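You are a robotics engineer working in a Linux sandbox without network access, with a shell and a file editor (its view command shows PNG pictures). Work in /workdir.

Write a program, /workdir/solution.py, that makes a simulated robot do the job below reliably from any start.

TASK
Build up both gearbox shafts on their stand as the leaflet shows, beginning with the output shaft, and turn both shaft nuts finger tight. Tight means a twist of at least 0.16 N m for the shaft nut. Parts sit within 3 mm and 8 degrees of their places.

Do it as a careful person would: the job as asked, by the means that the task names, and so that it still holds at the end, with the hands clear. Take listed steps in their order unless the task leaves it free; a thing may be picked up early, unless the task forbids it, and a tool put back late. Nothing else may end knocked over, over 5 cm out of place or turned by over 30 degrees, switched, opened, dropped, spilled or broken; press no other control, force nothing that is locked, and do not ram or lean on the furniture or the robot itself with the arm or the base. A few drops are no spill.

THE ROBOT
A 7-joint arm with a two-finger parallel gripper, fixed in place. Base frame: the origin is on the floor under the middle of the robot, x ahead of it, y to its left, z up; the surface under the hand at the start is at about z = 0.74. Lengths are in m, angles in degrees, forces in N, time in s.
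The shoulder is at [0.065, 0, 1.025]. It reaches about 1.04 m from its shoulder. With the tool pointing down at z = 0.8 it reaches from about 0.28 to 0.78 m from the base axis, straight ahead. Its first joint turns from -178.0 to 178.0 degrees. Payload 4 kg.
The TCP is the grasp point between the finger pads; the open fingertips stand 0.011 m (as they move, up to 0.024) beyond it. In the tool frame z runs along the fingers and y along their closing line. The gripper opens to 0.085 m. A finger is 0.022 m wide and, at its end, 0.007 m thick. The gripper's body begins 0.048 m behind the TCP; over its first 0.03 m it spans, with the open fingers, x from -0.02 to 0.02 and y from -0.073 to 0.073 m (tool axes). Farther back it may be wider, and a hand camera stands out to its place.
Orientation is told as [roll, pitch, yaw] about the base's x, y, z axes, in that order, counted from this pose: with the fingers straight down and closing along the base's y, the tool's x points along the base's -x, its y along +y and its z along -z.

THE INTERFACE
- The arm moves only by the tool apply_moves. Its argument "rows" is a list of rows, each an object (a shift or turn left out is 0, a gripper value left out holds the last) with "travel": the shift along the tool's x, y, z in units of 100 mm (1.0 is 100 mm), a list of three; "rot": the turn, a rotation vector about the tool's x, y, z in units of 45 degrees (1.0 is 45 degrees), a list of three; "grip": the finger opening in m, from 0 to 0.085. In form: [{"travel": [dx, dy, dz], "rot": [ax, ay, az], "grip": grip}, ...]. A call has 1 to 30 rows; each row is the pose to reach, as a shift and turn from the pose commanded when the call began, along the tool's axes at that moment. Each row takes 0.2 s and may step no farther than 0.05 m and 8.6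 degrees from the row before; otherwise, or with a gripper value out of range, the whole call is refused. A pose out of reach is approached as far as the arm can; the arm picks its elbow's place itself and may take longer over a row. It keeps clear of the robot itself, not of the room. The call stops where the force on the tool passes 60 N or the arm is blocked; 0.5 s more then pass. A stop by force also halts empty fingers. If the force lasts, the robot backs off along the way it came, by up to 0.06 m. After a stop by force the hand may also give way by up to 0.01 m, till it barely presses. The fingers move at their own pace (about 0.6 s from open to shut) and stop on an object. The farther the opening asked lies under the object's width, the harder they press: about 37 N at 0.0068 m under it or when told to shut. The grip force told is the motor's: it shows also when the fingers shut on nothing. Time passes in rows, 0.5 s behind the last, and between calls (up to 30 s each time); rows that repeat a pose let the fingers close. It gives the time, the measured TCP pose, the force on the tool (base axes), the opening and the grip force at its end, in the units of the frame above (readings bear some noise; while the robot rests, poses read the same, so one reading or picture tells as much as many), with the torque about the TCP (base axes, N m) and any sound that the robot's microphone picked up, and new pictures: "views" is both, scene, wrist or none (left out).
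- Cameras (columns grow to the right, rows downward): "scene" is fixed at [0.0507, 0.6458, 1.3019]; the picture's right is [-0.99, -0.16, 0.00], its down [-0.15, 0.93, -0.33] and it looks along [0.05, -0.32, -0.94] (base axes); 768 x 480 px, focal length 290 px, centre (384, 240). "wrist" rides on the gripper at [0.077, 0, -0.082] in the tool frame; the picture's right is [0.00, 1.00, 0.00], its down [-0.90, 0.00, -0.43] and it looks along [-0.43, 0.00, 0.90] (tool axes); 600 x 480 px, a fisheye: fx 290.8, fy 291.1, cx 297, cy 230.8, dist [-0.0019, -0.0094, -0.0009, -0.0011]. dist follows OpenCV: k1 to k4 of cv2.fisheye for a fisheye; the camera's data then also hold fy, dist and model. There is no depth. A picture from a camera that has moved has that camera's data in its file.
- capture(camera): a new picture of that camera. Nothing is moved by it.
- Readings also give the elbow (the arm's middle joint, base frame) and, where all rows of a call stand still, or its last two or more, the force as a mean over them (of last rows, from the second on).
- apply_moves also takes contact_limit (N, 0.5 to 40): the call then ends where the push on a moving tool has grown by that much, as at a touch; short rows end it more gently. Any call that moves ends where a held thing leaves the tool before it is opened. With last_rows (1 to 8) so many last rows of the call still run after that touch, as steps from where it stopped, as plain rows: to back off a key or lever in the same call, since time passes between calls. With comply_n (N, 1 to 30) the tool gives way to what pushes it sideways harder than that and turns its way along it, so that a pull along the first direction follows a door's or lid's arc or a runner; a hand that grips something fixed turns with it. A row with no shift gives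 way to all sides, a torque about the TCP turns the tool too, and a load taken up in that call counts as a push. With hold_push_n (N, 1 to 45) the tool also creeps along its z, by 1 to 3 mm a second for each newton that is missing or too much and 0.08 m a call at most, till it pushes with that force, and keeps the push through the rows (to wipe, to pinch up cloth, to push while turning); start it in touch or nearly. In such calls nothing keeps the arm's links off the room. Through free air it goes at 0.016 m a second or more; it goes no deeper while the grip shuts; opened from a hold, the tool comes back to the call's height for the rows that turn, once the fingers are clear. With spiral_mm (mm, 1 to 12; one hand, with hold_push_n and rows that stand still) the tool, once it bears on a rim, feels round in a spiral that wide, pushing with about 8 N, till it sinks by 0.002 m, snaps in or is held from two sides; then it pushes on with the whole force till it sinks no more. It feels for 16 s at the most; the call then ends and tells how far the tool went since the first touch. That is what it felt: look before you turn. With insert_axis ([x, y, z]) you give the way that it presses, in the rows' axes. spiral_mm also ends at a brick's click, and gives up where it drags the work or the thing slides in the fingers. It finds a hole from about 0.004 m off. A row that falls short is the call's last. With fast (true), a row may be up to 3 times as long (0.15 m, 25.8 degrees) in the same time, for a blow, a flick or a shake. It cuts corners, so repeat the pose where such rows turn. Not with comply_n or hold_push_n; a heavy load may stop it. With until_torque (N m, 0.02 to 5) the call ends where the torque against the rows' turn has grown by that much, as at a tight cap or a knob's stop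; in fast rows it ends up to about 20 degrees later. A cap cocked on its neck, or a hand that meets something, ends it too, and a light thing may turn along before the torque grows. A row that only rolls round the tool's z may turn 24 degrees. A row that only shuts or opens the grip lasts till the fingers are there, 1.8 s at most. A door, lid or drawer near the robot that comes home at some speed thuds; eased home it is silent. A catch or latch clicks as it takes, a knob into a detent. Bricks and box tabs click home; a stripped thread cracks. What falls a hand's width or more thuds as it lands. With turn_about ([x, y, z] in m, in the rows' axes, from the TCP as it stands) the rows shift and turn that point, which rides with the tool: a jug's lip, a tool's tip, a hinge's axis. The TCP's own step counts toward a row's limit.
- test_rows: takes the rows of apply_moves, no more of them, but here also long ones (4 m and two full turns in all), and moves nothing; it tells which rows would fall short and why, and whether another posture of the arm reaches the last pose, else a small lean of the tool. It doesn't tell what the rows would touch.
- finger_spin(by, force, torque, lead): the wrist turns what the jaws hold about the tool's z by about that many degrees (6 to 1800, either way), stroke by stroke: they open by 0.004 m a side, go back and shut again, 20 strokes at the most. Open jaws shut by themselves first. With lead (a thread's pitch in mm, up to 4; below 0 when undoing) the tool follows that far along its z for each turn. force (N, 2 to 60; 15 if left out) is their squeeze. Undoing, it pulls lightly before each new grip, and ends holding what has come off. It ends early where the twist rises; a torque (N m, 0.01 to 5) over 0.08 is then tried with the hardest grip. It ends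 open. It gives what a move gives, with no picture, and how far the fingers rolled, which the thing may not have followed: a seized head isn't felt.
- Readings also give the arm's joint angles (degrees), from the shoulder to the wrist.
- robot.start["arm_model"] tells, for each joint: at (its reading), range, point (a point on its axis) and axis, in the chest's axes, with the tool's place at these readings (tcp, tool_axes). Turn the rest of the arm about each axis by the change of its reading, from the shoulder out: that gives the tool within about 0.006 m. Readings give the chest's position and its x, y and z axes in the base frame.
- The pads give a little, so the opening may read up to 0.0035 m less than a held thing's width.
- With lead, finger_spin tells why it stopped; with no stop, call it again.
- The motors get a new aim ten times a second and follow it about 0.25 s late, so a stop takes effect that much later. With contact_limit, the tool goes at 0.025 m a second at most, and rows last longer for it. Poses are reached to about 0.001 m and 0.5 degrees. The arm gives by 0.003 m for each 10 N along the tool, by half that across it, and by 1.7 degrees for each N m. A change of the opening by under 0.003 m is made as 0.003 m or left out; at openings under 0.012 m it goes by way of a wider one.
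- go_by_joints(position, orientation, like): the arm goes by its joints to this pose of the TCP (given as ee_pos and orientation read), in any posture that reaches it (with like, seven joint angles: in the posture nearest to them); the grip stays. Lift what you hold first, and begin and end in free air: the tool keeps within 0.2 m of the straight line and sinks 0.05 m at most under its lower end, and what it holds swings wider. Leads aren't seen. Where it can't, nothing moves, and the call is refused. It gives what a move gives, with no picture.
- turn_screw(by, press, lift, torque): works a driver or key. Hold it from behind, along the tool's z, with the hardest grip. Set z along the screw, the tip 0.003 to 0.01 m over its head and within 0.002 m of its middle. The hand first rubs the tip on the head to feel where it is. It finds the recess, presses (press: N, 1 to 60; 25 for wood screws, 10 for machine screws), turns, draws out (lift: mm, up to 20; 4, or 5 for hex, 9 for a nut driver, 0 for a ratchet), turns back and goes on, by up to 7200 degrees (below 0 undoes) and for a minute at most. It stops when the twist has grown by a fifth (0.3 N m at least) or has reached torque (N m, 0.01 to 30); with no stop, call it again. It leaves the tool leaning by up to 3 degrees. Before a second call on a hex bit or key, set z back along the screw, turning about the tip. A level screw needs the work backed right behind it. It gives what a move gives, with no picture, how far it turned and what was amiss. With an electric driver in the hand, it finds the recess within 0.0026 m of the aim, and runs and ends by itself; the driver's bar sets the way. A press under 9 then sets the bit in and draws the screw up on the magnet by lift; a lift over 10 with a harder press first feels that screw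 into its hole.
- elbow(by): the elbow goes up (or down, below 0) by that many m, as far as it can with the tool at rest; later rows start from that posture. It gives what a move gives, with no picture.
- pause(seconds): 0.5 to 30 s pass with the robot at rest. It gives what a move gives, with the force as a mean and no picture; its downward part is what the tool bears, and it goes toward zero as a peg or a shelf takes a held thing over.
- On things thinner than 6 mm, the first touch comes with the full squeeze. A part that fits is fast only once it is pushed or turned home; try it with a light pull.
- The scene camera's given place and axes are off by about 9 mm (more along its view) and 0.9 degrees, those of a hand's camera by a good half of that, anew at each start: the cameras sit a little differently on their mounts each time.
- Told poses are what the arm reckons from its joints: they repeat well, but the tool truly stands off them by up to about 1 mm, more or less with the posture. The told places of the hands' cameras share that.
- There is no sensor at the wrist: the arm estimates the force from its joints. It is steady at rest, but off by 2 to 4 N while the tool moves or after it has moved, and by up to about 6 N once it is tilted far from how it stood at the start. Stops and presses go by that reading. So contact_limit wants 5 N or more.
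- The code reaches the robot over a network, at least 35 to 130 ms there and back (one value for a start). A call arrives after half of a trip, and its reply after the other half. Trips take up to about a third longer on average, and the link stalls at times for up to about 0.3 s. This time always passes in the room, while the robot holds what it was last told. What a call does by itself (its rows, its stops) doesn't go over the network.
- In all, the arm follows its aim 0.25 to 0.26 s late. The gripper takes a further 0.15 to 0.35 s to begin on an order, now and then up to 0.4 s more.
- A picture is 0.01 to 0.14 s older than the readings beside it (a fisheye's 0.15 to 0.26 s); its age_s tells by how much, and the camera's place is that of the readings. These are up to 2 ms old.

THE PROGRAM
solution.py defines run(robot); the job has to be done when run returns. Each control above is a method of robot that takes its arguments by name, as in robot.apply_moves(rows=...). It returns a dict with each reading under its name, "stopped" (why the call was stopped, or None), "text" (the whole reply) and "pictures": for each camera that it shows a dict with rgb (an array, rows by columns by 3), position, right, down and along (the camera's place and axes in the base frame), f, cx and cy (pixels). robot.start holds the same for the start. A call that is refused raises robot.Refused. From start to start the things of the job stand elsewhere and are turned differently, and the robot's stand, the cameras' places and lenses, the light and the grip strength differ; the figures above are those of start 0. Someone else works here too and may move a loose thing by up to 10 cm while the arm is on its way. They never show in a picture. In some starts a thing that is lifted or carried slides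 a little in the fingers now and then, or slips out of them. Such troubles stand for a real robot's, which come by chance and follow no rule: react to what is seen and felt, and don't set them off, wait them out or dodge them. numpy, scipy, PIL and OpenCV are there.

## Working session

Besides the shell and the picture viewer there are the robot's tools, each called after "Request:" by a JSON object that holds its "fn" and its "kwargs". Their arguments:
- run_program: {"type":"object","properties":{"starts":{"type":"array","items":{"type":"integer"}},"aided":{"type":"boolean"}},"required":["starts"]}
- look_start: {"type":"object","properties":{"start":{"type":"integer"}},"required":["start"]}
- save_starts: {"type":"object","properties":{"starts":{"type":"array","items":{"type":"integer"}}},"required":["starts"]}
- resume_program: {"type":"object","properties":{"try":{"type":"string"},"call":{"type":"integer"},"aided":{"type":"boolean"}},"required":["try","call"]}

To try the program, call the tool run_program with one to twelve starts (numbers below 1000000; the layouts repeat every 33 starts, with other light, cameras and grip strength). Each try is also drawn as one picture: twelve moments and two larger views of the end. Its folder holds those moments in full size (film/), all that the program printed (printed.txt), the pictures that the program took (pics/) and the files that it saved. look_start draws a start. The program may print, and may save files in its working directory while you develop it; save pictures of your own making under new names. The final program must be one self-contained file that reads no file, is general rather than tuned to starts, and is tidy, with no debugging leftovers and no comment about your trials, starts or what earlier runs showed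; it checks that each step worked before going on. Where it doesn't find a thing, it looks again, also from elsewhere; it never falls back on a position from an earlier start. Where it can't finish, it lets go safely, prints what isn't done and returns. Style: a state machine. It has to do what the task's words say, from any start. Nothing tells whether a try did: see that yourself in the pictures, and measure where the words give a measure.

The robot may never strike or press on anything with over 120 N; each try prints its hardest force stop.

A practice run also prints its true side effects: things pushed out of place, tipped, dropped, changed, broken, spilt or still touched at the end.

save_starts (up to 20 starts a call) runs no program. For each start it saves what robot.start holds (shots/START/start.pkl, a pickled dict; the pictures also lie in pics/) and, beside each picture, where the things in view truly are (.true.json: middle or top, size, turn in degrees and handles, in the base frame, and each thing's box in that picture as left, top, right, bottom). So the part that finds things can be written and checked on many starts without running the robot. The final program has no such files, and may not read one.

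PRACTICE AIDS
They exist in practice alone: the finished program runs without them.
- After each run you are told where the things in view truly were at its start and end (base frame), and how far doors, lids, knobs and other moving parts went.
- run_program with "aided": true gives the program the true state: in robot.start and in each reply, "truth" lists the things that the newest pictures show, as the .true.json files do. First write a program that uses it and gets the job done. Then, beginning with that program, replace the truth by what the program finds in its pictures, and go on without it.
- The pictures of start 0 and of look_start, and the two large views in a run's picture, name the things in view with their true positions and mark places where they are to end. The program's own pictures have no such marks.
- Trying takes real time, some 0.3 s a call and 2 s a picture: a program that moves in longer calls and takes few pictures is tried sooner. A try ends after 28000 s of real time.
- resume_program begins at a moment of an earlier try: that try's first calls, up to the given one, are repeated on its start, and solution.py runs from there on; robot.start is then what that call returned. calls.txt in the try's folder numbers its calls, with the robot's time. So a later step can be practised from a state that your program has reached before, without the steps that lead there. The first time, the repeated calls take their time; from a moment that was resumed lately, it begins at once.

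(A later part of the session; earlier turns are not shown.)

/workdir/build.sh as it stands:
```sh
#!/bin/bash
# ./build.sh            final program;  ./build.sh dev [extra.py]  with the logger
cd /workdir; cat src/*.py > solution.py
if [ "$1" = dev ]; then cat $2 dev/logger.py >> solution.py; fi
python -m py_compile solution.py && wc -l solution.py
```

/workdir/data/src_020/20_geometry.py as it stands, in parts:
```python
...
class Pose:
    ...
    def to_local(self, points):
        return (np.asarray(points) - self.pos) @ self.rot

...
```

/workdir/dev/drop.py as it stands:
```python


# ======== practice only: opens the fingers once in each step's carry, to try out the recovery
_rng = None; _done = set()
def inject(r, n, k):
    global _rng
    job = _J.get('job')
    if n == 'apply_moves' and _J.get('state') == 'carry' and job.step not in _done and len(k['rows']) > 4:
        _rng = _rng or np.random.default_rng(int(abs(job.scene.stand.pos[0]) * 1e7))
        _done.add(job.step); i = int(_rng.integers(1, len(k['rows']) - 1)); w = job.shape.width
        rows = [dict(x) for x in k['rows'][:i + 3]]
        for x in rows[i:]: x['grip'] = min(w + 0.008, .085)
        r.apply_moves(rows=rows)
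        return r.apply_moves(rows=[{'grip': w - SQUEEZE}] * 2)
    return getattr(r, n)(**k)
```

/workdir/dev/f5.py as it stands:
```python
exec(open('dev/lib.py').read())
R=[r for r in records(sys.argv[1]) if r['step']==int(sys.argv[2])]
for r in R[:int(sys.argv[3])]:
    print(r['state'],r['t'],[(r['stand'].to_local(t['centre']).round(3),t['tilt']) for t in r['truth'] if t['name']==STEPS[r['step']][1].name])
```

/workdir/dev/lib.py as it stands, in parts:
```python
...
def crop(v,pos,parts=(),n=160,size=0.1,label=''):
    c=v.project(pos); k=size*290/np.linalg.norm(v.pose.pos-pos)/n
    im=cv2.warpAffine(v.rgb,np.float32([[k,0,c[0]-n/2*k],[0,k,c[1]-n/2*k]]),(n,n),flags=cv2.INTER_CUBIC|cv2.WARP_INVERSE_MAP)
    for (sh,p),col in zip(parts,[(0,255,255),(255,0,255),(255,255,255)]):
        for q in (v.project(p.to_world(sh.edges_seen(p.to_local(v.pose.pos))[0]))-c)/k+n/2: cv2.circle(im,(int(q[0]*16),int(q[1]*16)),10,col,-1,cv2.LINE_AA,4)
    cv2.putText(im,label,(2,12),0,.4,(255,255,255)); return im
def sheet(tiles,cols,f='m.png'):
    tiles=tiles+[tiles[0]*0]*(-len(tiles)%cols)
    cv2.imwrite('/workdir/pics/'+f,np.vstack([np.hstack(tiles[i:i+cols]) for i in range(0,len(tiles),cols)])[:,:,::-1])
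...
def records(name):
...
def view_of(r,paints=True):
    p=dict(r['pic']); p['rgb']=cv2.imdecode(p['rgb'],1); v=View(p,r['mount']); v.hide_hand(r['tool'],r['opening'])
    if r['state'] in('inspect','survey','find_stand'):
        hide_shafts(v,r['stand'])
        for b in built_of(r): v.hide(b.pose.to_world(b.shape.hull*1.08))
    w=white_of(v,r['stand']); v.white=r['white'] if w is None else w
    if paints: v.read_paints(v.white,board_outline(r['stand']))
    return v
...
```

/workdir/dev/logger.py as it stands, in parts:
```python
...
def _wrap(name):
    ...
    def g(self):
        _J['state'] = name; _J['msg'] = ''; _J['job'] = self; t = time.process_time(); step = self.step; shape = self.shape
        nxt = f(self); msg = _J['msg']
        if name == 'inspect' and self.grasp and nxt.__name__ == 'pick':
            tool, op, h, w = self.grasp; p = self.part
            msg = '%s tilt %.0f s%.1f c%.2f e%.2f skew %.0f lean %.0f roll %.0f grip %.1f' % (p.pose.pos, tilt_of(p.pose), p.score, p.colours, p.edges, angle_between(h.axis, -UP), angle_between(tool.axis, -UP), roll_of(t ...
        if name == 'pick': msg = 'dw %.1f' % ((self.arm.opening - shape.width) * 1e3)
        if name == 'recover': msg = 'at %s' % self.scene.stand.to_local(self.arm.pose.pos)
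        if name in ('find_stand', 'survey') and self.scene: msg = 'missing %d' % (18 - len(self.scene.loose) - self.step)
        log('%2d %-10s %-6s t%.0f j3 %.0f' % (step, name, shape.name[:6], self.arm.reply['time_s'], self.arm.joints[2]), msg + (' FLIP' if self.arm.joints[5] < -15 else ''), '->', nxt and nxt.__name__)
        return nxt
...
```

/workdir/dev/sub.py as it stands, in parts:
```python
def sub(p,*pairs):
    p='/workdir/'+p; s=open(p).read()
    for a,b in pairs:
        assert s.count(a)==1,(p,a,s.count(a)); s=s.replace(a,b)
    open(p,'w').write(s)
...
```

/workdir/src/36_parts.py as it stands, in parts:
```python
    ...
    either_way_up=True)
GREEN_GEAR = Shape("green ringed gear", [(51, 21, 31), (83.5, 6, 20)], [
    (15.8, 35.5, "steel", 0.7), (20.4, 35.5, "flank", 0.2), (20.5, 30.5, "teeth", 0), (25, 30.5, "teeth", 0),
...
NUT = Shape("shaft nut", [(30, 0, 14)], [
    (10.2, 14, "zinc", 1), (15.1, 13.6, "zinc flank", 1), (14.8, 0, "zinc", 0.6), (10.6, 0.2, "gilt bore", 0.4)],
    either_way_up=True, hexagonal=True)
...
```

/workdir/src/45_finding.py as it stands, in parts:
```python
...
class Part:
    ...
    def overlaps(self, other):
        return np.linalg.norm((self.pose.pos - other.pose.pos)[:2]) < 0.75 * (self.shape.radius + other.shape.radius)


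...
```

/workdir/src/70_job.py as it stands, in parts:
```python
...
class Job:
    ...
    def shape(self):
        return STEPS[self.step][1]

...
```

Request:
{"fn": "resume_program", "kwargs": {"try": "020_start42", "call": 174, "aided": true}}

```text
start 42: the program ran to its end; ended at 463 s after 73 calls; force stops 0; side effects: none; picture: runs/021_start42/film.png
truly, at the start (base frame, m): ball bearing middle [0.421, 0.21, 0.757], turned -2.0 degrees; needle bush middle [0.137, 0.449, 0.77], turned -9.0 degrees; green ringed gear middle [0.378, 0.629, 0.77], turned -72.0 degrees; baulk ring middle [0.071, 0.589, 0.756], turned 156.0 degrees; synchro hub middle [0.232, 0.459, 0.764], turned 57.0 degrees; baulk ring middle [0.13, 0.654, 0.756], turned 177.0 degrees; needle bush middle [0.33, 0.748, 0.755], turned -38.0 degrees; orange ringed gear middle [0.163, 0.752, 0.764], turned 130.0 degrees; ball bearing middle [0.162, 0.553, 0.759], turned -50.0 degrees; ball bearing middle [0.353, 0.369, 0.759], turned -94.0 degrees; yellow ringed pinion middle [0.741, 0.214, 0.761], turned -25.0 degrees; spacer sleeve middle [0.529, 0.216, 0.76], turned -48.0 degrees; red ringed pinion middle [0.645, 0.326, 0.761], turned -47.0 degrees; spacer sleeve middle [0.696, 0.433, 0.754], turned -146.0 degrees; blue ringed pinion middle [0.711, 0.123, 0.761], turned 166.0 degrees; ball bearing middle [0.862, 0.26, 0.759], turned 160.0 degrees
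truly, at the end (base frame, m): ball bearing middle [0.421, 0.21, 0.757], turned -2.0 degrees; needle bush middle [0.411, 0.472, 0.807], turned -41.0 degrees; green ringed gear middle [0.411, 0.471, 0.807], turned -133.0 degrees; baulk ring middle [0.071, 0.589, 0.756], turned 156.0 degrees; synchro hub middle [0.232, 0.459, 0.764], turned 57.0 degrees; baulk ring middle [0.13, 0.654, 0.756], turned 177.0 degrees; needle bush middle [0.33, 0.748, 0.755], turned -38.0 degrees; orange ringed gear middle [0.163, 0.752, 0.764], turned 130.0 degrees; ball bearing middle [0.162, 0.553, 0.759], turned -50.0 degrees; yellow ringed pinion middle [0.741, 0.214, 0.761], turned -25.0 degrees; spacer sleeve middle [0.529, 0.216, 0.76], turned -48.0 degrees; red ringed pinion middle [0.645, 0.326, 0.761], turned -47.0 degrees; spacer sleeve middle [0.697, 0.433, 0.754], turned -146.0 degrees; blue ringed pinion middle [0.711, 0.123, 0.761], turned 166.0 degrees; ball bearing middle [0.862, 0.26, 0.759], turned 160.0 degrees; shaft nut middle [0.569, 0.485, 0.759], turned 138.0 degrees
Both shafts are built up and their nuts are tight.
```

```bash
cd /workdir && cut -c1-170 runs/021_start42/log.txt
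```

```text
   * find_stand go_by_joints  t 316.1 z 1.0805 F [-1.2, -1.9, -0.7] w 0.0853   
 2 find_stand green  t350 j3 -10 missing 0 -> choose
 2 inspect    green  t378 j3 -11 [0.3694 0.5626 0.7698] tilt 180 s67.9 c2.50 e0.53 skew 150 lean 30 roll -55 grip 14.0 -> pick
 2 pick       green  t393 j3 18 dw 33.0 -> carry
 2 carry      green  t393 j3 18  -> set_down
 2 set_down   green  t405 j3 -3  -> inspect
 2 inspect    green  t415 j3 -7  -> inspect
 2 inspect    green  t426 j3 -28 [0.2949 0.5417 0.7937] tilt 90 s19.7 c2.34 e0.34 skew 90 lean 0 roll 94 grip 9.0 -> pick
 2 pick       green  t437 j3 -42 dw -1.7 -> carry
 2 carry      green  t442 j3 -4  -> aim
 2 aim        green  t443 j3 -4 moved 11.9 67 fit [ 0.5  0.3 11.8] c0.53 e0.54 true [-1.1 -0.2 11.9] tilt 67 -> carry
 2 carry      green  t446 j3 -26  -> aim
 2 aim        green  t447 j3 -26 moved 0.4 0 fit [-0.4 -0.1 -0.1] c2.56 e0.48 true [-0.4 -1.   0.1] tilt 1 -> thread
 2 thread     green  t453 j3 -25  -> release
 2 release    green  t457 j3 -25  -> check_seat
 2 check_seat green  t460 j3 -25  off [ 0.3 -0.2  0.5] tilt 0 c2.13 e0.41 true [-0.3 -1.   0.2] 0 -> <lambda>
cpu 34.111596474
```

Request:
{"fn": "resume_program", "kwargs": {"try": "020_start43", "call": 218, "aided": true}}

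```text
start 43: the program ran to its end; ended at 568 s after 84 calls; force stops 0; side effects: none; picture: runs/022_start43/film.png
truly, at the start (base frame, m): ball bearing middle [0.147, 0.504, 0.758], turned -34.0 degrees; needle bush middle [0.127, 0.729, 0.755], turned -132.0 degrees; green ringed gear middle [0.397, 0.647, 0.77], turned -121.0 degrees; baulk ring middle [0.234, 0.441, 0.756], turned 162.0 degrees; synchro hub middle [0.271, 0.615, 0.764], turned -48.0 degrees; baulk ring middle [0.32, 0.515, 0.756], turned 171.0 degrees; needle bush middle [0.481, 0.581, 0.77], turned -90.0 degrees; orange ringed gear middle [0.342, 0.757, 0.77], turned -153.0 degrees; ball bearing middle [0.365, 0.376, 0.759], turned -142.0 degrees; ball bearing middle [0.388, 0.3, 0.759], turned -131.0 degrees; yellow ringed pinion middle [0.404, 0.211, 0.758], turned -52.0 degrees; spacer sleeve middle [0.768, 0.112, 0.757], turned 78.0 degrees; red ringed pinion middle [0.773, 0.227, 0.761], turned 3.0 degrees; spacer sleeve middle [0.446, 0.269, 0.76], turned 51.0 degrees; blue ringed pinion middle [0.524, 0.078, 0.759], turned 133.0 degrees; ball bearing middle [0.629, 0.255, 0.759], turned -45.0 degrees
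truly, at the end (base frame, m): ball bearing middle [0.146, 0.504, 0.758], turned -34.0 degrees; needle bush middle [0.127, 0.729, 0.755], turned -132.0 degrees; green ringed gear middle [0.434, 0.476, 0.807], turned -31.0 degrees; baulk ring middle [0.234, 0.441, 0.756], turned 162.0 degrees; synchro hub middle [0.271, 0.615, 0.764], turned -48.0 degrees; baulk ring middle [0.32, 0.515, 0.756], turned 171.0 degrees; needle bush middle [0.434, 0.476, 0.807], turned -151.0 degrees; orange ringed gear middle [0.342, 0.757, 0.77], turned -153.0 degrees; ball bearing middle [0.388, 0.3, 0.759], turned -131.0 degrees; yellow ringed pinion middle [0.404, 0.211, 0.758], turned -52.0 degrees; spacer sleeve middle [0.768, 0.112, 0.757], turned 78.0 degrees; red ringed pinion middle [0.773, 0.227, 0.761], turned 3.0 degrees; spacer sleeve middle [0.446, 0.269, 0.76], turned 51.0 degrees; blue ringed pinion middle [0.524, 0.078, 0.759], turned 133.0 degrees; ball bearing middle [0.629, 0.255, 0.759], turned -45.0 degrees; shaft nut middle [0.58, 0.02, 0.757], turned -105.0 degrees
Both shafts are built up and their nuts are tight.
```

```bash
cd /workdir && cut -c1-170 runs/022_start43/log.txt; sed -i 's/self.arm.opening - shape.width) \* 1e3/self.arm.opening - self.grasp.width) * 1e3/' dev/logger.py; python dev/sum.py 021 >/dev/null; python dev/sum.py 022 > /dev/null; python dev/f5.py 021_start42 2 30 | tail -9;  python dev/f5.py 022_start43 2 30 | tail -12
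```

```text
   * find_stand go_by_joints  t 403.6 z 1.0802 F [0.6, -2.3, 1.1] w 0.0851   
 2 find_stand green  t436 j3 -10 missing 0 -> choose
 2 inspect    green  t463 j3 -12 [0.4064 0.5624 0.7698] tilt 180 s78.9 c2.62 e0.59 skew 150 lean 30 roll -62 grip 14.0 -> pick
 2 pick       green  t478 j3 16 dw 30.0 -> carry
 2 carry      green  t478 j3 16  -> set_down
 2 set_down   green  t489 j3 -6  -> inspect
 2 inspect    green  t500 j3 -24 [0.6423 0.1241 0.7937] tilt 90 s30.5 c2.24 e0.52 skew 45 lean 45 roll -92 grip 10.0 -> pick
 2 pick       green  t516 j3 32 dw -1.8 -> carry
 2 carry      green  t521 j3 -10  -> aim
 2 aim        green  t522 j3 -10  -> thread
 2 thread     green  t526 j3 -10  -> release
 2 release    green  t528 j3 -10  -> check_seat
 2 check_seat green  t535 j3 18  off [-0.4 -0.3 30.6] tilt 2 c1.93 e0.37 true [-0.9  1.1 27.2] 5 off [-1.5  0.4 27.2] tilt 5 c2.04 e0.53 true [-0.9  1.1 27.2] 5 -> pick
 2 pick       green  t550 j3 -7 dw -1.4 -> carry
 2 carry      green  t550 j3 -15  -> aim
 2 aim        green  t552 j3 -14 moved 5.0 0 fit [-2.5 -0.1  4.3] c1.86 e0.45 true [-1.7 -1.2  4.3] tilt 3 -> carry
 2 carry      green  t553 j3 -16  -> aim
 2 aim        green  t554 j3 -16 moved 0.2 1 fit [-0.2  0.  -0.1] c1.94 e0.48 true [ 0.3 -1.  -0.1] tilt 3 -> thread
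 2 thread     green  t560 j3 -6  -> release
 2 release    green  t563 j3 -11  -> check_seat
 2 check_seat green  t566 j3 -12  off [ 0.2 -0.1 -0.1] tilt 1 c2.13 e0.56 true [0.1 0.1 0.2] 0 -> <lambda>
cpu 33.692530264
inspect 374.9 [(array([-0.158,  0.045,  0.018]), 180)]
inspect 378.1 [(array([-0.158,  0.045,  0.018]), 180)]
inspect 411.9 [(array([-0.203, -0.019,  0.042]), 90)]
inspect 415.4 [(array([-0.203, -0.019,  0.042]), 90)]
inspect 423.4 [(array([-0.203, -0.019,  0.042]), 90)]
inspect 426.1 [(array([-0.203, -0.019,  0.042]), 90)]
aim 442.8 [(array([-0.056,  0.004,  0.203]), 67)]
aim 447.4 [(array([-0.068, -0.001,  0.193]), 1)]
check_seat 460.1 [(array([-0.068, -0.001,  0.055]), 0)]
find_stand 432.6 [(array([-0.152,  0.037,  0.018]), 180)]
find_stand 436.1 [(array([-0.152,  0.037,  0.018]), 180)]
inspect 459.6 [(array([-0.152,  0.037,  0.018]), 180)]
inspect 463.2 [(array([-0.152,  0.037,  0.018]), 180)]
inspect 496.6 [(array([ 0.333, -0.079,  0.041]), 90)]
inspect 499.8 [(array([ 0.333, -0.079,  0.041]), 90)]
aim 522.2 [(array([-0.071, -0.001,  0.196]), 0)]
check_seat 531.7 [(array([-0.069,  0.   ,  0.082]), 5)]
check_seat 535.1 [(array([-0.069,  0.   ,  0.082]), 5)]
aim 551.6 [(array([-0.069,  0.   ,  0.193]), 3)]
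aim 553.8 [(array([-0.069,  0.   ,  0.198]), 3)]
check_seat 566.0 [(array([-0.068,  0.   ,  0.055]), 0)]
```

```bash
cd /workdir && sed -i 's/(83.5, 6, 20)/(83, 6, 20)/' src/36_parts.py && grep -E "^ 9 " data/runs/020_start38.log | cut -c1-150; grep -E "^ 9 " data/runs/020_start40.log | cut -c1-150;  grep -E "^ 4 " data/runs/020_start41.log | cut -c1-150 | head -9
```

```text
 9 inspect    shaft  t1005 j3 -26 [0.704  0.3075 0.7555] tilt 43 s15.8 c2.77 e0.70 skew 45 lean 19 roll -3 grip 14.0 -> pick
 9 pick       shaft  t1017 j3 -17 dw 0.0 -> carry
 9 carry      shaft  t1020 j3 -23  -> carry
 9 carry      shaft  t1020 j3 -23  -> recover
 9 recover    shaft  t1024 j3 -23 at [0.1748 0.0545 0.1971] -> survey
 9 survey     shaft  t1047 j3 -48 missing 1 -> choose
 9 inspect    shaft  t1066 j3 -5  -> survey
 9 survey     shaft  t1101 j3 -51 missing 1 -> choose
 9 inspect    shaft  t1116 j3 -56  -> survey
 9 survey     shaft  t1142 j3 -70 missing 1 -> choose
 9 inspect    shaft  t1156 j3 -52  -> survey
 9 survey     shaft  t1190 j3 -32 missing 1 -> choose
 9 inspect    shaft  t1206 j3 -39 [0.7045 0.1442 0.7587] tilt 0 s12.3 c2.25 e0.67 skew 0 lean 0 roll 24 grip 11.2 -> pick
 9 pick       shaft  t1217 j3 -40 dw 18.4 -> inspect
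 9 inspect    shaft  t1223 j3 -39  -> inspect
 9 inspect    shaft  t1231 j3 -27 [0.655  0.0656 0.7587] tilt 0 s13.4 c2.42 e0.67 skew 0 lean 0 roll 26 grip 11.2 -> pick
 9 pick       shaft  t1242 j3 -43 dw 0.0 -> carry
 9 carry      shaft  t1246 j3 -51  -> aim
 9 aim        shaft  t1248 j3 -51 moved 0.3 0 fit [0.3 0.1 0.2] c2.26 e0.53 -> thread
 9 thread     shaft  t1250 j3 -51  -> release
 9 release    shaft  t1254 j3 -51  -> check_seat
 9 check_seat shaft  t1256 j3 -50  off [-0.  -0.   6.2] tilt 0 c2.69 e0.62 -> tighten
 9 tighten    shaft  t1384 j3 11  off [-0.1 -0.   0.2] tilt 0 c2.60 e0.54 -> next_step
 9 inspect    shaft  t976 j3 -40 [0.4052 0.2379 0.7589] tilt 0 s13.3 c2.75 e0.59 skew 0 lean 0 roll 13 grip 12.6 -> pick
 9 pick       shaft  t986 j3 -39 dw 0.1 -> carry
 9 carry      shaft  t990 j3 -45  -> carry
 9 carry      shaft  t990 j3 -45  -> recover
 9 recover    shaft  t994 j3 -45 at [-0.0452 -0.0146  0.1986] -> check_seat
 9 check_seat shaft  t1006 j3 -61  UNSEEN UNSEEN UNSEEN -> survey
 9 survey     shaft  t1030 j3 -54 missing 0 -> choose
 9 inspect    shaft  t1046 j3 2 [0.3674 0.3753 0.7705] tilt 0 s11.7 c2.44 e0.59 skew 25 lean 25 roll -147 grip 8.4 -> pick
 9 pick       shaft  t1060 j3 -20 dw 4.3 -> carry
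 9 carry      shaft  t1063 j3 -28  -> aim
 9 aim        shaft  t1064 j3 -28 moved 0.7 0 fit [-0.6 -0.  -0.4] c2.91 e0.54 -> thread
 9 thread     shaft  t1067 j3 -30  -> release
 9 release    shaft  t1070 j3 -30  -> check_seat
 9 check_seat shaft  t1072 j3 -21  off [-0.1  0.1  6.8] tilt 0 c2.52 e0.55 -> tighten
 9 tighten    shaft  t1203 j3 16  off [-0.1  0.   0.4] tilt 0 c2.43 e0.52 -> next_step
 4 inspect    synchr t484 j3 -51 [0.0666 0.5836 0.7636] tilt 0 s54.5 c2.90 e0.69 skew 0 lean 0 roll 2 grip 13.5 -> pick
 4 pick       synchr t494 j3 -50 dw -0.3 -> carry
 4 carry      synchr t499 j3 -53  -> carry
 4 carry      synchr t499 j3 -53  -> recover
 4 recover    synchr t503 j3 -53 at [-0.0696 -0.0022  0.2061] -> check_seat
 4 check_seat synchr t518 j3 -68  UNSEEN true [  110.5 -2320.7  -806.6] 90 UNSEEN true [  108.5 -2348.7  -806.6] 90 UNSEEN true [  108.5 -2348.7  -806
 4 survey     synchr t544 j3 -63 missing 1 -> choose
 4 survey     synchr t587 j3 -61 missing 1 -> choose
 4 survey     synchr t622 j3 -77 missing 1 -> choose
```

```bash
cd /workdir && cat > dev/g2.py <<'E'
exec(open('dev/lib.py').read())
R=[r for r in records('020_start38') if 1000<=r['t']<=1235 and r['state']=='inspect' or r['step']==17 and r['state']=='inspect']
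T=[]
for r in R:
    st=r['stand']; print(r['t'],st.to_local(r['part'].pos).round(3),[(st.to_local(p).round(3),round(float(s),1)) for n,p,_,s in r['loose'] if 'nut' in n],[(st.to_local(t['centre']).round(3),t['tilt']) for t in r['truth'] if 'nut' in t['name']],len(r['loose']))
    T.append(crop(view_of(r,False),r['part'].pos,[(NUT,r['part'])],200,.25,'%.0f'%r['t']))
sheet(T,8)
E
python dev/g2.py; grep -E "survey" data/runs/020_start38.log | tail -9 | cut -c1-100
```

```text
1001.3 [0.233 0.136 0.003] [(array([0.233, 0.136, 0.003]), 13.7), (array([0.35 , 0.023, 0.007]), 12.0)] [] 9
1004.9 [0.233 0.136 0.003] [(array([0.233, 0.136, 0.003]), 13.7), (array([0.35 , 0.023, 0.007]), 12.0)] [] 9
1062.4 [ 0.167 -0.033  0.018] [(array([0.35 , 0.023, 0.007]), 11.6), (array([ 0.167, -0.033,  0.018]), 9.3)] [] 8
1065.9 [ 0.167 -0.033  0.018] [(array([0.35 , 0.023, 0.007]), 11.6), (array([ 0.167, -0.033,  0.018]), 9.3)] [] 8
1112.7 [ 0.168 -0.034  0.018] [(array([ 0.168, -0.034,  0.018]), 10.5), (array([0.35 , 0.023, 0.007]), 10.0)] [] 8
1115.7 [ 0.168 -0.034  0.018] [(array([ 0.168, -0.034,  0.018]), 10.5), (array([0.35 , 0.023, 0.007]), 10.0)] [] 8
1152.9 [ 0.168 -0.034  0.018] [(array([0.35 , 0.023, 0.007]), 12.2), (array([ 0.168, -0.034,  0.018]), 9.6)] [] 8
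1156.0 [ 0.168 -0.034  0.018] [(array([0.35 , 0.023, 0.007]), 12.2), (array([ 0.168, -0.034,  0.018]), 9.6)] [] 8
1202.5 [0.35  0.023 0.007] [(array([0.35 , 0.023, 0.007]), 10.8)] [] 8
1206.1 [0.35  0.023 0.007] [(array([0.35 , 0.023, 0.007]), 10.8)] [] 8
1220.2 [0.351 0.023 0.007] [(array([0.351, 0.023, 0.007]), 12.3)] [] 8
1223.1 [0.351 0.023 0.007] [(array([0.351, 0.023, 0.007]), 12.3)] [] 8
1228.3 [ 0.373 -0.067  0.007] [(array([ 0.373, -0.067,  0.007]), 13.6)] [] 8
1231.2 [ 0.373 -0.067  0.007] [(array([ 0.373, -0.067,  0.007]), 13.6)] [] 8
2092.3 [ 0.166 -0.046  0.007] [(array([ 0.166, -0.046,  0.007]), 10.9)] [] 1
2095.2 [ 0.166 -0.046  0.007] [(array([ 0.166, -0.046,  0.007]), 10.9)] [] 1
2144.2 [ 0.166 -0.048  0.007] [(array([ 0.166, -0.048,  0.007]), 10.0)] [] 1
2147.2 [ 0.166 -0.048  0.007] [(array([ 0.166, -0.048,  0.007]), 10.0)] [] 1
13 survey     red ri t1721 j3 -34 missing 0 -> choose
14 check_seat spacer t1799 j3 -47  UNSEEN true [ -0.5  -0.6 -34. ] 0 UNSEEN true [ -0.5  -0.6 -34. ]
14 survey     spacer t1822 j3 -43 missing 0 -> choose
15 recover    blue r t1883 j3 -22 at [0.1387 0.013  0.1872] -> survey
15 survey     blue r t1907 j3 -48 missing 0 -> choose
16 check_seat ball b t1988 j3 -48  UNSEEN true [  -0.5   -0.6 -101.5] 0 UNSEEN true [  -0.5   -0.6 -
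16 survey     ball b t2010 j3 -47 missing 0 -> choose
17 recover    shaft  t2112 j3 -41 at [ 0.1655 -0.0458  0.1878] -> survey
17 survey     shaft  t2135 j3 -53 missing 0 -> choose
```

View /workdir/pics/m.png

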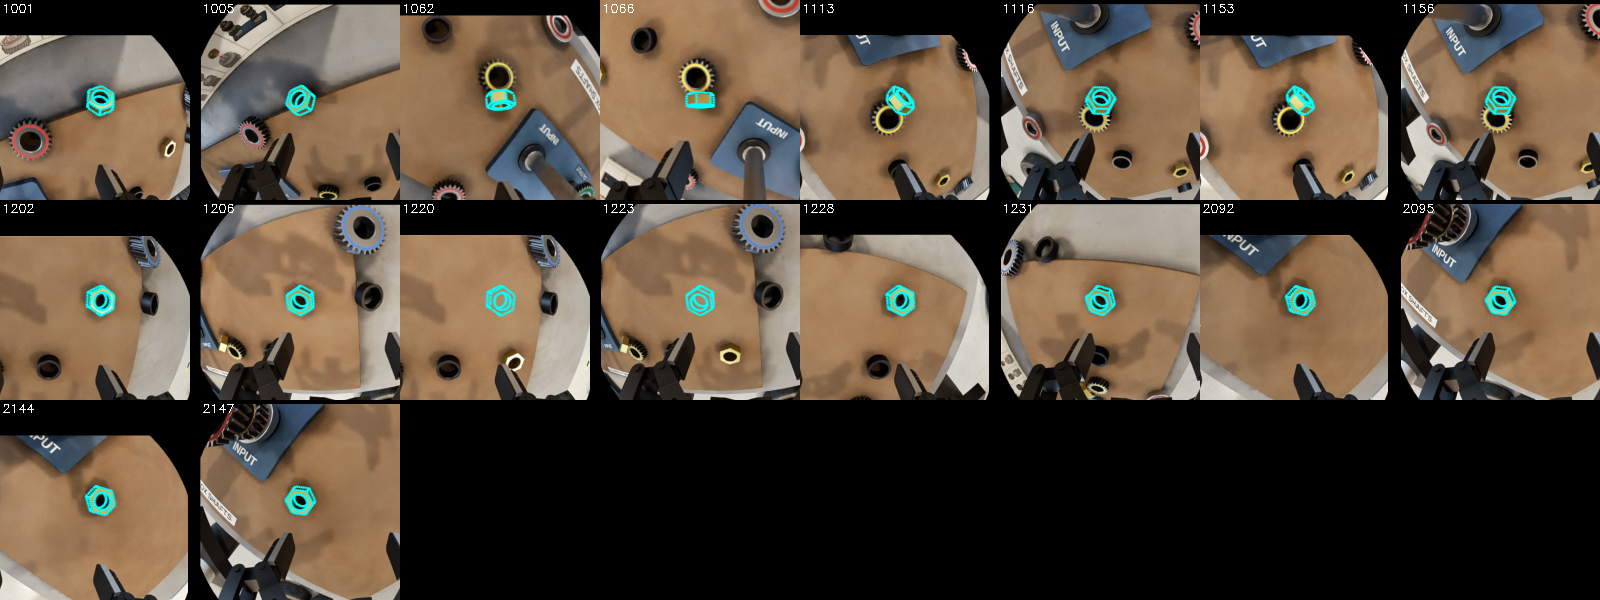

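```bash
cd /workdir && python - <<'E'
exec(open('dev/sub.py').read())
sub('src/45_finding.py',('''        return np.linalg.norm((self.pose.pos - other.pose.pos)[:2]) < 0.75 * (self.shape.radius + other.shape.radius)
''','''        """Whether the two take up much the same place, seen from above."""
        way = (other.pose.pos - self.pose.pos) * [1, 1, 0]
        return way @ way <= 0.75 * sum(abs(part.shape.hull @ (way @ part.pose.rot)).max() for part in (self, other))
'''))
E
(EVERY=1 timeout 570 python dev/e7.py '020*' | cut -c1-120 | tail -22)
```

```text
020_42 0 MISS green [-0.192  0.102  0.018] tilt 0
020_42 0 FALSE green [-0.191  0.103  0.008] tilt 179 s32.8 e0.41 c2.10
2 lines 65 surveys 13.673631146246153 s each
```

```bash
cd /workdir && N=5 timeout 500 python dev/a8.py | cut -c1-220 | tail -4; ./build.sh dev dev/drop.py
```

```text
 0 14 spacer [ 0.21 -0.2 ] r0.35 tilt 33 skew 16 lean 17 roll   26>  15 grip 13.3 bend 11 twist 118 edge -0.055 tilt 0 0.3s
 1  2 green  [-0.18  0.11] r0.68 tilt 179 NO PLAN True bend 0 twist 0 edge 0.000 tilt 0 0.0s
 1  7 orange [-0.32  0.15] r0.75 tilt 22 skew 35 lean 13 roll  -21> -11 grip 17.0 bend 9 twist 97 edge -0.055 tilt 0 0.2s
576 bend<25 134 <15 63 twist>100 52 edge>-.02 10 tilted 33 time 0.27407664806076376 0.5535759830000018 skews (array([ 0.,  8., 16., 25., 35., 45., 60., 75.]), array([414,  42,  24,  32,  25,  18,  19,   2]))
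1584 solution.py
```

Request:
{"fn": "run_program", "kwargs": {"starts": [44,45,46,68,69,70,71,72], "aided": true}}

```text
start 44: the program ran to its end; ended at 1307 s after 612 calls; force stops 0; side effects: shafts bush1 was dropped, not set down; shafts bearing0 was dropped, not set down; shafts ring1 was dropped, not set down; shafts bush0 was dropped, not set down; shafts bearing3 was dropped, not set down; picture: runs/023_start44/film.png
truly, at the start (base frame, m): ball bearing middle [0.459, 0.529, 0.756], turned -160.0 degrees; needle bush middle [0.237, 0.634, 0.77], turned 21.0 degrees; green ringed gear middle [0.335, 0.6, 0.77], turned -126.0 degrees; baulk ring middle [-0.021, 0.541, 0.753], turned 166.0 degrees; synchro hub middle [0.181, 0.378, 0.764], turned -69.0 degrees; baulk ring middle [0.068, 0.622, 0.756], turned -41.0 degrees; needle bush middle [0.305, 0.695, 0.755], turned 139.0 degrees; orange ringed gear middle [0.175, 0.568, 0.77], turned 5.0 degrees; ball bearing middle [0.194, 0.702, 0.759], turned -92.0 degrees; ball bearing middle [0.504, 0.146, 0.759], turned -1.0 degrees; yellow ringed pinion middle [0.396, 0.268, 0.761], turned 32.0 degrees; spacer sleeve middle [0.265, 0.247, 0.755], turned -78.0 degrees; red ringed pinion middle [0.554, 0.435, 0.761], turned 166.0 degrees; spacer sleeve middle [0.75, 0.253, 0.76], turned 22.0 degrees; blue ringed pinion middle [0.621, 0.104, 0.761], turned 18.0 degrees; ball bearing middle [0.605, 0.295, 0.759], turned 25.0 degrees
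truly, at the end (base frame, m): green ringed gear middle [0.357, 0.432, 0.807], turned -139.0 degrees; needle bush middle [0.357, 0.431, 0.867], turned -142.0 degrees; orange ringed gear middle [0.358, 0.431, 0.867], turned -12.0 degrees; ball bearing middle [0.194, 0.702, 0.759], turned -92.0 degrees; ball bearing middle [0.504, 0.146, 0.759], turned -1.0 degrees; yellow ringed pinion middle [0.396, 0.268, 0.761], turned 32.0 degrees; spacer sleeve middle [0.265, 0.247, 0.755], turned -78.0 degrees; red ringed pinion middle [0.554, 0.435, 0.761], turned 166.0 degrees; spacer sleeve middle [0.75, 0.253, 0.76], turned 22.0 degrees; blue ringed pinion middle [0.622, 0.104, 0.761], turned 18.0 degrees; ball bearing middle [0.446, 0.391, 0.775], turned -34.0 degrees; shaft nut middle [0.723, 0.092, 0.755], turned -166.0 degrees; shaft nut middle [0.717, 0.17, 0.759], turned -135.0 degrees; shaft stand middle [0.41, 0.389, 0.832], turned -39.0 degrees; brown kit board middle [0.392, 0.365, 0.746], turned -39.0 degrees; gearbox shaft set leaflet middle [0.52, 0.707, 0.873], turned -37.0 degrees
Stopped at the ball bearing: could not find a way to take it.
Not done: ball bearing (output shaft), shaft nut (output shaft), ball bearing (input shaft), yellow ringed pinion (input shaft), spacer sleeve (input shaft), red ringed pinion (input shaft), spacer sleeve (input shaft), blue ringed pinion (input shaft), ball bearing (input shaft), shaft nut (input shaft)

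start 45: the program ran to its end; ended at 2259 s after 1133 calls; force stops 0; side effects: shafts nut0 was dropped, not set down; shafts small was dropped, not set down; shafts bearing2 was dropped, not set down; shafts nut1 was dropped, not set down; shafts ring1 was dropped, not set down; shafts first was dropped, not set down; picture: runs/023_start45/film.png
truly, at the start (base frame, m): ball bearing middle [0.222, 0.461, 0.759], turned -131.0 degrees; needle bush middle [0.428, 0.664, 0.762], turned -102.0 degrees; green ringed gear middle [0.533, 0.495, 0.77], turned -154.0 degrees; baulk ring middle [0.136, 0.49, 0.756], turned -60.0 degrees; synchro hub middle [0.32, 0.51, 0.764], turned -51.0 degrees; baulk ring middle [0.266, 0.577, 0.756], turned -51.0 degrees; needle bush middle [0.428, 0.557, 0.77], turned -47.0 degrees; orange ringed gear middle [0.357, 0.726, 0.764], turned 100.0 degrees; ball bearing middle [0.609, 0.414, 0.758], turned 17.0 degrees; ball bearing middle [0.38, 0.209, 0.759], turned 29.0 degrees; yellow ringed pinion middle [0.614, -0.12, 0.759], turned -10.0 degrees; spacer sleeve middle [0.477, 0.045, 0.756], turned 21.0 degrees; red ringed pinion middle [0.65, 0.112, 0.761], turned -103.0 degrees; spacer sleeve middle [0.55, -0.054, 0.754], turned 140.0 degrees; blue ringed pinion middle [0.551, 0.077, 0.761], turned 18.0 degrees; ball bearing middle [0.683, 0.337, 0.755], turned -85.0 degrees
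truly, at the end (base frame, m): ball bearing middle [0.561, 0.258, 0.882], turned -115.0 degrees; green ringed gear middle [0.476, 0.364, 0.807], turned 171.0 degrees; orange ringed gear middle [0.476, 0.364, 0.867], turned 77.0 degrees; ball bearing middle [0.476, 0.364, 0.893], turned -149.0 degrees; yellow ringed pinion middle [0.561, 0.258, 0.798], turned 16.0 degrees; red ringed pinion middle [0.561, 0.258, 0.832], turned -68.0 degrees; blue ringed pinion middle [0.561, 0.258, 0.866], turned 37.0 degrees; ball bearing middle [0.562, 0.258, 0.781], turned -82.0 degrees; shaft nut middle [0.476, 0.364, 0.908], turned -57.0 degrees; shaft nut middle [0.561, 0.258, 0.898], turned -55.0 degrees; shaft stand middle [0.519, 0.311, 0.832], turned -51.0 degrees; brown kit board middle [0.495, 0.292, 0.746], turned -51.0 degrees
Both shafts are built up and their nuts are tight.

start 46: the program ran to its end; ended at 2636 s after 1335 calls; force stops 0; side effects: shafts bearing1 was dropped, not set down; shafts ring1 was dropped, not set down; shafts bush1 was dropped, not set down; shafts first was dropped, not set down; shafts second was dropped, not set down; shafts nut1 was dropped, not set down; picture: runs/023_start46/film.png
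truly, at the start (base frame, m): ball bearing middle [0.451, 0.148, 0.759], turned 44.0 degrees; needle bush middle [0.416, 0.326, 0.77], turned 102.0 degrees; green ringed gear middle [0.681, 0.382, 0.77], turned 17.0 degrees; baulk ring middle [0.453, 0.634, 0.755], turned 72.0 degrees; synchro hub middle [0.494, 0.516, 0.764], turned 30.0 degrees; baulk ring middle [0.416, 0.396, 0.756], turned -11.0 degrees; needle bush middle [0.741, 0.251, 0.756], turned -97.0 degrees; orange ringed gear middle [0.682, 0.604, 0.77], turned -127.0 degrees; ball bearing middle [0.569, 0.396, 0.759], turned 129.0 degrees; ball bearing middle [0.357, -0.061, 0.758], turned -33.0 degrees; yellow ringed pinion middle [0.661, -0.237, 0.757], turned -169.0 degrees; spacer sleeve middle [0.405, -0.218, 0.756], turned 127.0 degrees; red ringed pinion middle [0.672, 0.117, 0.761], turned -95.0 degrees; spacer sleeve middle [0.644, -0.041, 0.76], turned 135.0 degrees; blue ringed pinion middle [0.361, 0.091, 0.758], turned 90.0 degrees; ball bearing middle [0.474, -0.079, 0.759], turned 137.0 degrees
truly, at the end (base frame, m): ball bearing middle [0.575, 0.269, 0.893], turned 33.0 degrees; green ringed gear middle [0.575, 0.268, 0.807], turned -130.0 degrees; baulk ring middle [0.575, 0.269, 0.85], turned 16.0 degrees; synchro hub middle [0.575, 0.269, 0.837], turned 13.0 degrees; baulk ring middle [0.575, 0.268, 0.824], turned 78.0 degrees; orange ringed gear middle [0.575, 0.269, 0.867], turned -137.0 degrees; ball bearing middle [0.575, 0.268, 0.781], turned 98.0 degrees; ball bearing middle [0.566, 0.132, 0.882], turned 2.0 degrees; yellow ringed pinion middle [0.566, 0.133, 0.798], turned -46.0 degrees; red ringed pinion middle [0.566, 0.133, 0.832], turned -103.0 degrees; spacer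 sleeve middle [0.566, 0.133, 0.815], turned 143.0 degrees; blue ringed pinion middle [0.566, 0.133, 0.866], turned 84.0 degrees; ball bearing middle [0.566, 0.133, 0.781], turned -97.0 degrees; shaft nut middle [0.566, 0.133, 0.898], turned 57.0 degrees; shaft nut middle [0.575, 0.268, 0.908], turned 176.0 degrees; shaft stand middle [0.57, 0.201, 0.832], turned -94.0 degrees
Both shafts are built up and their nuts are tight.

start 68: the program ran to its end; ended at 815 s after 434 calls; force stops 0; side effects: shafts ring1 on the floor; shafts first was dropped, not set down; shafts bush0 was dropped, not set down; shafts bearing1 was dropped, not set down; shafts ring1 was dropped, not set down; picture: runs/023_start68/film.png
truly, at the start (base frame, m): ball bearing middle [0.156, 0.537, 0.759], turned -33.0 degrees; needle bush middle [0.332, 0.304, 0.77], turned 37.0 degrees; green ringed gear middle [0.397, 0.589, 0.77], turned -47.0 degrees; baulk ring middle [0.062, 0.483, 0.756], turned -45.0 degrees; synchro hub middle [0.123, 0.619, 0.764], turned 146.0 degrees; baulk ring middle [0.135, 0.425, 0.756], turned -16.0 degrees; needle bush middle [0.525, 0.555, 0.756], turned -48.0 degrees; orange ringed gear middle [0.258, 0.64, 0.77], turned -143.0 degrees; ball bearing middle [0.261, 0.459, 0.759], turned 140.0 degrees; ball bearing middle [0.85, 0.165, 0.756], turned -177.0 degrees; yellow ringed pinion middle [0.667, 0.167, 0.761], turned -19.0 degrees; spacer sleeve middle [0.418, 0.173, 0.76], turned 172.0 degrees; red ringed pinion middle [0.552, 0.443, 0.761], turned -143.0 degrees; spacer sleeve middle [0.57, 0.109, 0.76], turned 142.0 degrees; blue ringed pinion middle [0.632, 0.407, 0.76], turned 43.0 degrees; ball bearing middle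 [0.611, 0.278, 0.759], turned -108.0 degrees
truly, at the end (base frame, m): ball bearing middle [0.156, 0.537, 0.759], turned -33.0 degrees; green ringed gear middle [0.411, 0.425, 0.807], turned -51.0 degrees; synchro hub middle [0.411, 0.425, 0.837], turned 120.0 degrees; needle bush middle [0.525, 0.555, 0.756], turned -48.0 degrees; orange ringed gear middle [0.258, 0.64, 0.77], turned -143.0 degrees; ball bearing middle [0.85, 0.165, 0.756], turned -177.0 degrees; yellow ringed pinion middle [0.667, 0.167, 0.761], turned -19.0 degrees; spacer sleeve middle [0.418, 0.173, 0.76], turned 172.0 degrees; red ringed pinion middle [0.552, 0.443, 0.761], turned -143.0 degrees; spacer sleeve middle [0.57, 0.109, 0.76], turned 142.0 degrees; blue ringed pinion middle [0.632, 0.407, 0.76], turned 43.0 degrees; ball bearing middle [0.611, 0.278, 0.759], turned -108.0 degrees; shaft nut middle [0.519, 0.136, 0.759], turned 8.0 degrees; shaft nut middle [0.675, 0.34, 0.759], turned 5.0 degrees; shaft stand middle [0.462, 0.38, 0.832], turned -42.0 degrees; brown kit board middle [0.442, 0.358, 0.746], turned -42.0 degrees
Stopped at the baulk ring: could not find it.
Not done: baulk ring (output shaft), needle bush (output shaft), orange ringed gear (output shaft), ball bearing (output shaft), shaft nut (output shaft), ball bearing (input shaft), yellow ringed pinion (input shaft), spacer sleeve (input shaft), red ringed pinion (input shaft), spacer sleeve (input shaft), blue ringed pinion (input shaft), ball bearing (input shaft), shaft nut (input shaft)

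start 69: the program ran to its end; ended at 878 s after 452 calls; force stops 0; side effects: shafts ring0 on the floor; shafts bush1 was dropped, not set down; shafts first was dropped, not set down; shafts ring0 was dropped, not set down; shafts hub was dropped, not set down; picture: runs/023_start69/film.png
truly, at the start (base frame, m): ball bearing middle [0.353, 0.323, 0.759], turned -9.0 degrees; needle bush middle [0.278, 0.429, 0.77], turned 81.0 degrees; green ringed gear middle [0.47, 0.45, 0.77], turned -162.0 degrees; baulk ring middle [0.294, 0.564, 0.756], turned 139.0 degrees; synchro hub middle [0.445, 0.561, 0.764], turned 30.0 degrees; baulk ring middle [0.407, 0.653, 0.756], turned -95.0 degrees; needle bush middle [0.361, 0.487, 0.77], turned -65.0 degrees; orange ringed gear middle [0.571, 0.646, 0.77], turned -30.0 degrees; ball bearing middle [0.61, 0.199, 0.759], turned -136.0 degrees; ball bearing middle [0.295, 0.085, 0.758], turned -92.0 degrees; yellow ringed pinion middle [0.333, -0.175, 0.758], turned 14.0 degrees; spacer sleeve middle [0.435, -0.116, 0.76], turned -85.0 degrees; red ringed pinion middle [0.637, -0.022, 0.758], turned -155.0 degrees; spacer sleeve middle [0.603, 0.066, 0.76], turned 93.0 degrees; blue ringed pinion middle [0.319, 0.183, 0.761], turned 132.0 degrees; ball bearing middle [0.415, 0.052, 0.759], turned -109.0 degrees
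truly, at the end (base frame, m): needle bush middle [0.308, 0.498, 0.77], turned 83.0 degrees; green ringed gear middle [0.471, 0.332, 0.807], turned 45.0 degrees; synchro hub middle [0.471, 0.332, 0.837], turned -124.0 degrees; orange ringed gear middle [0.571, 0.646, 0.77], turned -30.0 degrees; ball bearing middle [0.61, 0.199, 0.759], turned -136.0 degrees; ball bearing middle [0.294, 0.085, 0.758], turned -92.0 degrees; yellow ringed pinion middle [0.333, -0.175, 0.758], turned 15.0 degrees; spacer sleeve middle [0.435, -0.116, 0.76], turned -85.0 degrees; red ringed pinion middle [0.637, -0.022, 0.758], turned -155.0 degrees; spacer sleeve middle [0.603, 0.066, 0.76], turned 93.0 degrees; blue ringed pinion middle [0.319, 0.183, 0.761], turned 132.0 degrees; ball bearing middle [0.415, 0.052, 0.759], turned -109.0 degrees; shaft nut middle [0.642, -0.118, 0.756], turned -64.0 degrees; shaft nut middle [0.46, -0.013, 0.759], turned -12.0 degrees; shaft stand middle [0.476, 0.264, 0.832], turned -86.0 degrees; brown kit board middle [0.446, 0.262, 0.746], turned -86.0 degrees
Stopped at the baulk ring: could not find it.
Not done: baulk ring (output shaft), needle bush (output shaft), orange ringed gear (output shaft), ball bearing (output shaft), shaft nut (output shaft), ball bearing (input shaft), yellow ringed pinion (input shaft), spacer sleeve (input shaft), red ringed pinion (input shaft), spacer sleeve (input shaft), blue ringed pinion (input shaft), ball bearing (input shaft), shaft nut (input shaft)

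start 70: the program ran to its end; ended at 2196 s after 1058 calls; force stops 0; side effects: shafts spacer1 was dropped, not set down; shafts nut0 was dropped, not set down; shafts bearing3 was dropped, not set down; shafts hub was dropped, not set down; shafts first was dropped, not set down; shafts second was dropped, not set down; picture: runs/023_start70/film.png
truly, at the start (base frame, m): ball bearing middle [0.164, 0.493, 0.758], turned -29.0 degrees; needle bush middle [0.379, 0.616, 0.77], turned 20.0 degrees; green ringed gear middle [0.332, 0.373, 0.77], turned -154.0 degrees; baulk ring middle [0.139, 0.64, 0.756], turned 47.0 degrees; synchro hub middle [0.333, 0.525, 0.764], turned 128.0 degrees; baulk ring middle [0.434, 0.7, 0.752], turned -154.0 degrees; needle bush middle [0.174, 0.729, 0.756], turned -141.0 degrees; orange ringed gear middle [0.358, 0.803, 0.763], turned -92.0 degrees; ball bearing middle [0.592, 0.453, 0.759], turned 144.0 degrees; ball bearing middle [0.729, 0.174, 0.759], turned 117.0 degrees; yellow ringed pinion middle [0.454, 0.131, 0.758], turned -141.0 degrees; spacer sleeve middle [0.823, 0.113, 0.756], turned -156.0 degrees; red ringed pinion middle [0.54, 0.025, 0.759], turned 67.0 degrees; spacer sleeve middle [0.678, 0.309, 0.76], turned -110.0 degrees; blue ringed pinion middle [0.367, 0.241, 0.759], turned 102.0 degrees; ball bearing middle [0.68, 0.003, 0.758], turned 162.0 degrees
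truly, at the end (base frame, m): ball bearing middle [0.449, 0.451, 0.893], turned -43.0 degrees; green ringed gear middle [0.449, 0.451, 0.807], turned -163.0 degrees; synchro hub middle [0.449, 0.451, 0.837], turned 82.0 degrees; orange ringed gear middle [0.449, 0.451, 0.867], turned -141.0 degrees; ball bearing middle [0.535, 0.345, 0.781], turned 143.0 degrees; yellow ringed pinion middle [0.535, 0.345, 0.798], turned -130.0 degrees; red ringed pinion middle [0.535, 0.345, 0.832], turned 82.0 degrees; blue ringed pinion middle [0.535, 0.346, 0.866], turned 33.0 degrees; ball bearing middle [0.535, 0.346, 0.882], turned 130.0 degrees; shaft nut middle [0.449, 0.451, 0.908], turned -164.0 degrees; shaft nut middle [0.535, 0.345, 0.898], turned -47.0 degrees; shaft stand middle [0.492, 0.398, 0.832], turned -51.0 degrees; brown kit board middle [0.469, 0.379, 0.746], turned -51.0 degrees
Both shafts are built up and their nuts are tight.

start 71: the program ran to its end; ended at 2555 s after 1263 calls; force stops 1, the hardest at 60 N; side effects: shafts first was dropped, not set down; shafts bearing3 was dropped, not set down; shafts bush0 was dropped, not set down; shafts ring1 was dropped, not set down; shafts large was dropped, not set down; shafts bearing0 was dropped, not set down; picture: runs/023_start71/film.png
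truly, at the start (base frame, m): ball bearing middle [0.358, 0.68, 0.755], turned 88.0 degrees; needle bush middle [0.287, 0.4, 0.77], turned -159.0 degrees; green ringed gear middle [0.363, 0.257, 0.77], turned 177.0 degrees; baulk ring middle [0.083, 0.515, 0.756], turned 163.0 degrees; synchro hub middle [0.215, 0.452, 0.764], turned -119.0 degrees; baulk ring middle [0.169, 0.623, 0.756], turned -46.0 degrees; needle bush middle [0.299, 0.77, 0.756], turned -42.0 degrees; orange ringed gear middle [0.332, 0.525, 0.77], turned 106.0 degrees; ball bearing middle [0.448, 0.553, 0.759], turned 128.0 degrees; ball bearing middle [0.231, 0.312, 0.756], turned 111.0 degrees; yellow ringed pinion middle [0.533, 0.209, 0.761], turned 126.0 degrees; spacer sleeve middle [0.591, 0.139, 0.76], turned -177.0 degrees; red ringed pinion middle [0.626, 0.366, 0.761], turned -6.0 degrees; spacer sleeve middle [0.758, 0.079, 0.754], turned 115.0 degrees; blue ringed pinion middle [0.813, 0.139, 0.758], turned -152.0 degrees; ball bearing middle [0.416, 0.139, 0.759], turned 148.0 degrees
truly, at the end (base frame, m): ball bearing middle [0.491, 0.331, 0.882], turned 18.0 degrees; green ringed gear middle [0.396, 0.429, 0.807], turned -173.0 degrees; synchro hub middle [0.396, 0.429, 0.837], turned -141.0 degrees; orange ringed gear middle [0.396, 0.429, 0.867], turned 79.0 degrees; ball bearing middle [0.397, 0.429, 0.893], turned 23.0 degrees; yellow ringed pinion middle [0.491, 0.331, 0.798], turned 144.0 degrees; red ringed pinion middle [0.491, 0.331, 0.832], turned -17.0 degrees; blue ringed pinion middle [0.491, 0.331, 0.866], turned -122.0 degrees; ball bearing middle [0.491, 0.331, 0.781], turned -66.0 degrees; shaft nut middle [0.491, 0.331, 0.898], turned 164.0 degrees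; shaft nut middle [0.397, 0.429, 0.908], turned 91.0 degrees; shaft stand middle [0.444, 0.38, 0.832], turned -46.0 degrees; brown kit board middle [0.422, 0.359, 0.746], turned -46.0 degrees
Both shafts are built up and their nuts are tight.

start 72: the program ran to its end; ended at 2212 s after 1198 calls; force stops 0; side effects: shafts bearing0 on the floor; shafts second was dropped, not set down; shafts ring0 was dropped, not set down; shafts spacer1 was dropped, not set down; shafts small was dropped, not set down; shafts hub was dropped, not set down; picture: runs/023_start72/film.png
truly, at the start (base frame, m): ball bearing middle [0.516, 0.414, 0.759], turned 34.0 degrees; needle bush middle [0.325, 0.256, 0.77], turned 63.0 degrees; green ringed gear middle [0.361, 0.535, 0.77], turned 27.0 degrees; baulk ring middle [0.104, 0.544, 0.756], turned 145.0 degrees; synchro hub middle [0.263, 0.469, 0.764], turned 141.0 degrees; baulk ring middle [0.212, 0.361, 0.756], turned -119.0 degrees; needle bush middle [0.376, 0.67, 0.755], turned -58.0 degrees; orange ringed gear middle [0.232, 0.678, 0.77], turned -6.0 degrees; ball bearing middle [0.463, 0.479, 0.759], turned -169.0 degrees; ball bearing middle [0.66, -0.005, 0.759], turned -60.0 degrees; yellow ringed pinion middle [0.742, 0.015, 0.757], turned 42.0 degrees; spacer sleeve middle [0.291, 0.209, 0.76], turned -63.0 degrees; red ringed pinion middle [0.679, 0.158, 0.761], turned -124.0 degrees; spacer sleeve middle [0.77, 0.142, 0.756], turned 150.0 degrees; blue ringed pinion middle [0.369, 0.121, 0.761], turned -178.0 degrees; ball bearing middle [0.576, 0.078, 0.759], turned -48.0 degrees
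truly, at the end (base frame, m): green ringed gear middle [0.395, 0.376, 0.807], turned 19.0 degrees; synchro hub middle [0.395, 0.376, 0.837], turned 115.0 degrees; orange ringed gear middle [0.395, 0.377, 0.867], turned -34.0 degrees; ball bearing middle [0.482, 0.272, 0.781], turned -20.0 degrees; yellow ringed pinion middle [0.482, 0.272, 0.798], turned -20.0 degrees; red ringed pinion middle [0.482, 0.272, 0.832], turned 44.0 degrees; blue ringed pinion middle [0.482, 0.272, 0.866], turned 179.0 degrees; ball bearing middle [0.395, 0.376, 0.893], turned -13.0 degrees; shaft nut middle [0.794, 0.065, 0.756], turned -97.0 degrees; shaft nut middle [0.395, 0.376, 0.908], turned -158.0 degrees; shaft stand middle [0.439, 0.324, 0.832], turned -50.0 degrees; brown kit board middle [0.416, 0.305, 0.746], turned -50.0 degrees; gearbox shaft set leaflet middle [0.657, 0.563, 0.873], turned -51.0 degrees
Stopped at the ball bearing: could not find it.
Not done: ball bearing (input shaft), shaft nut (input shaft)
```

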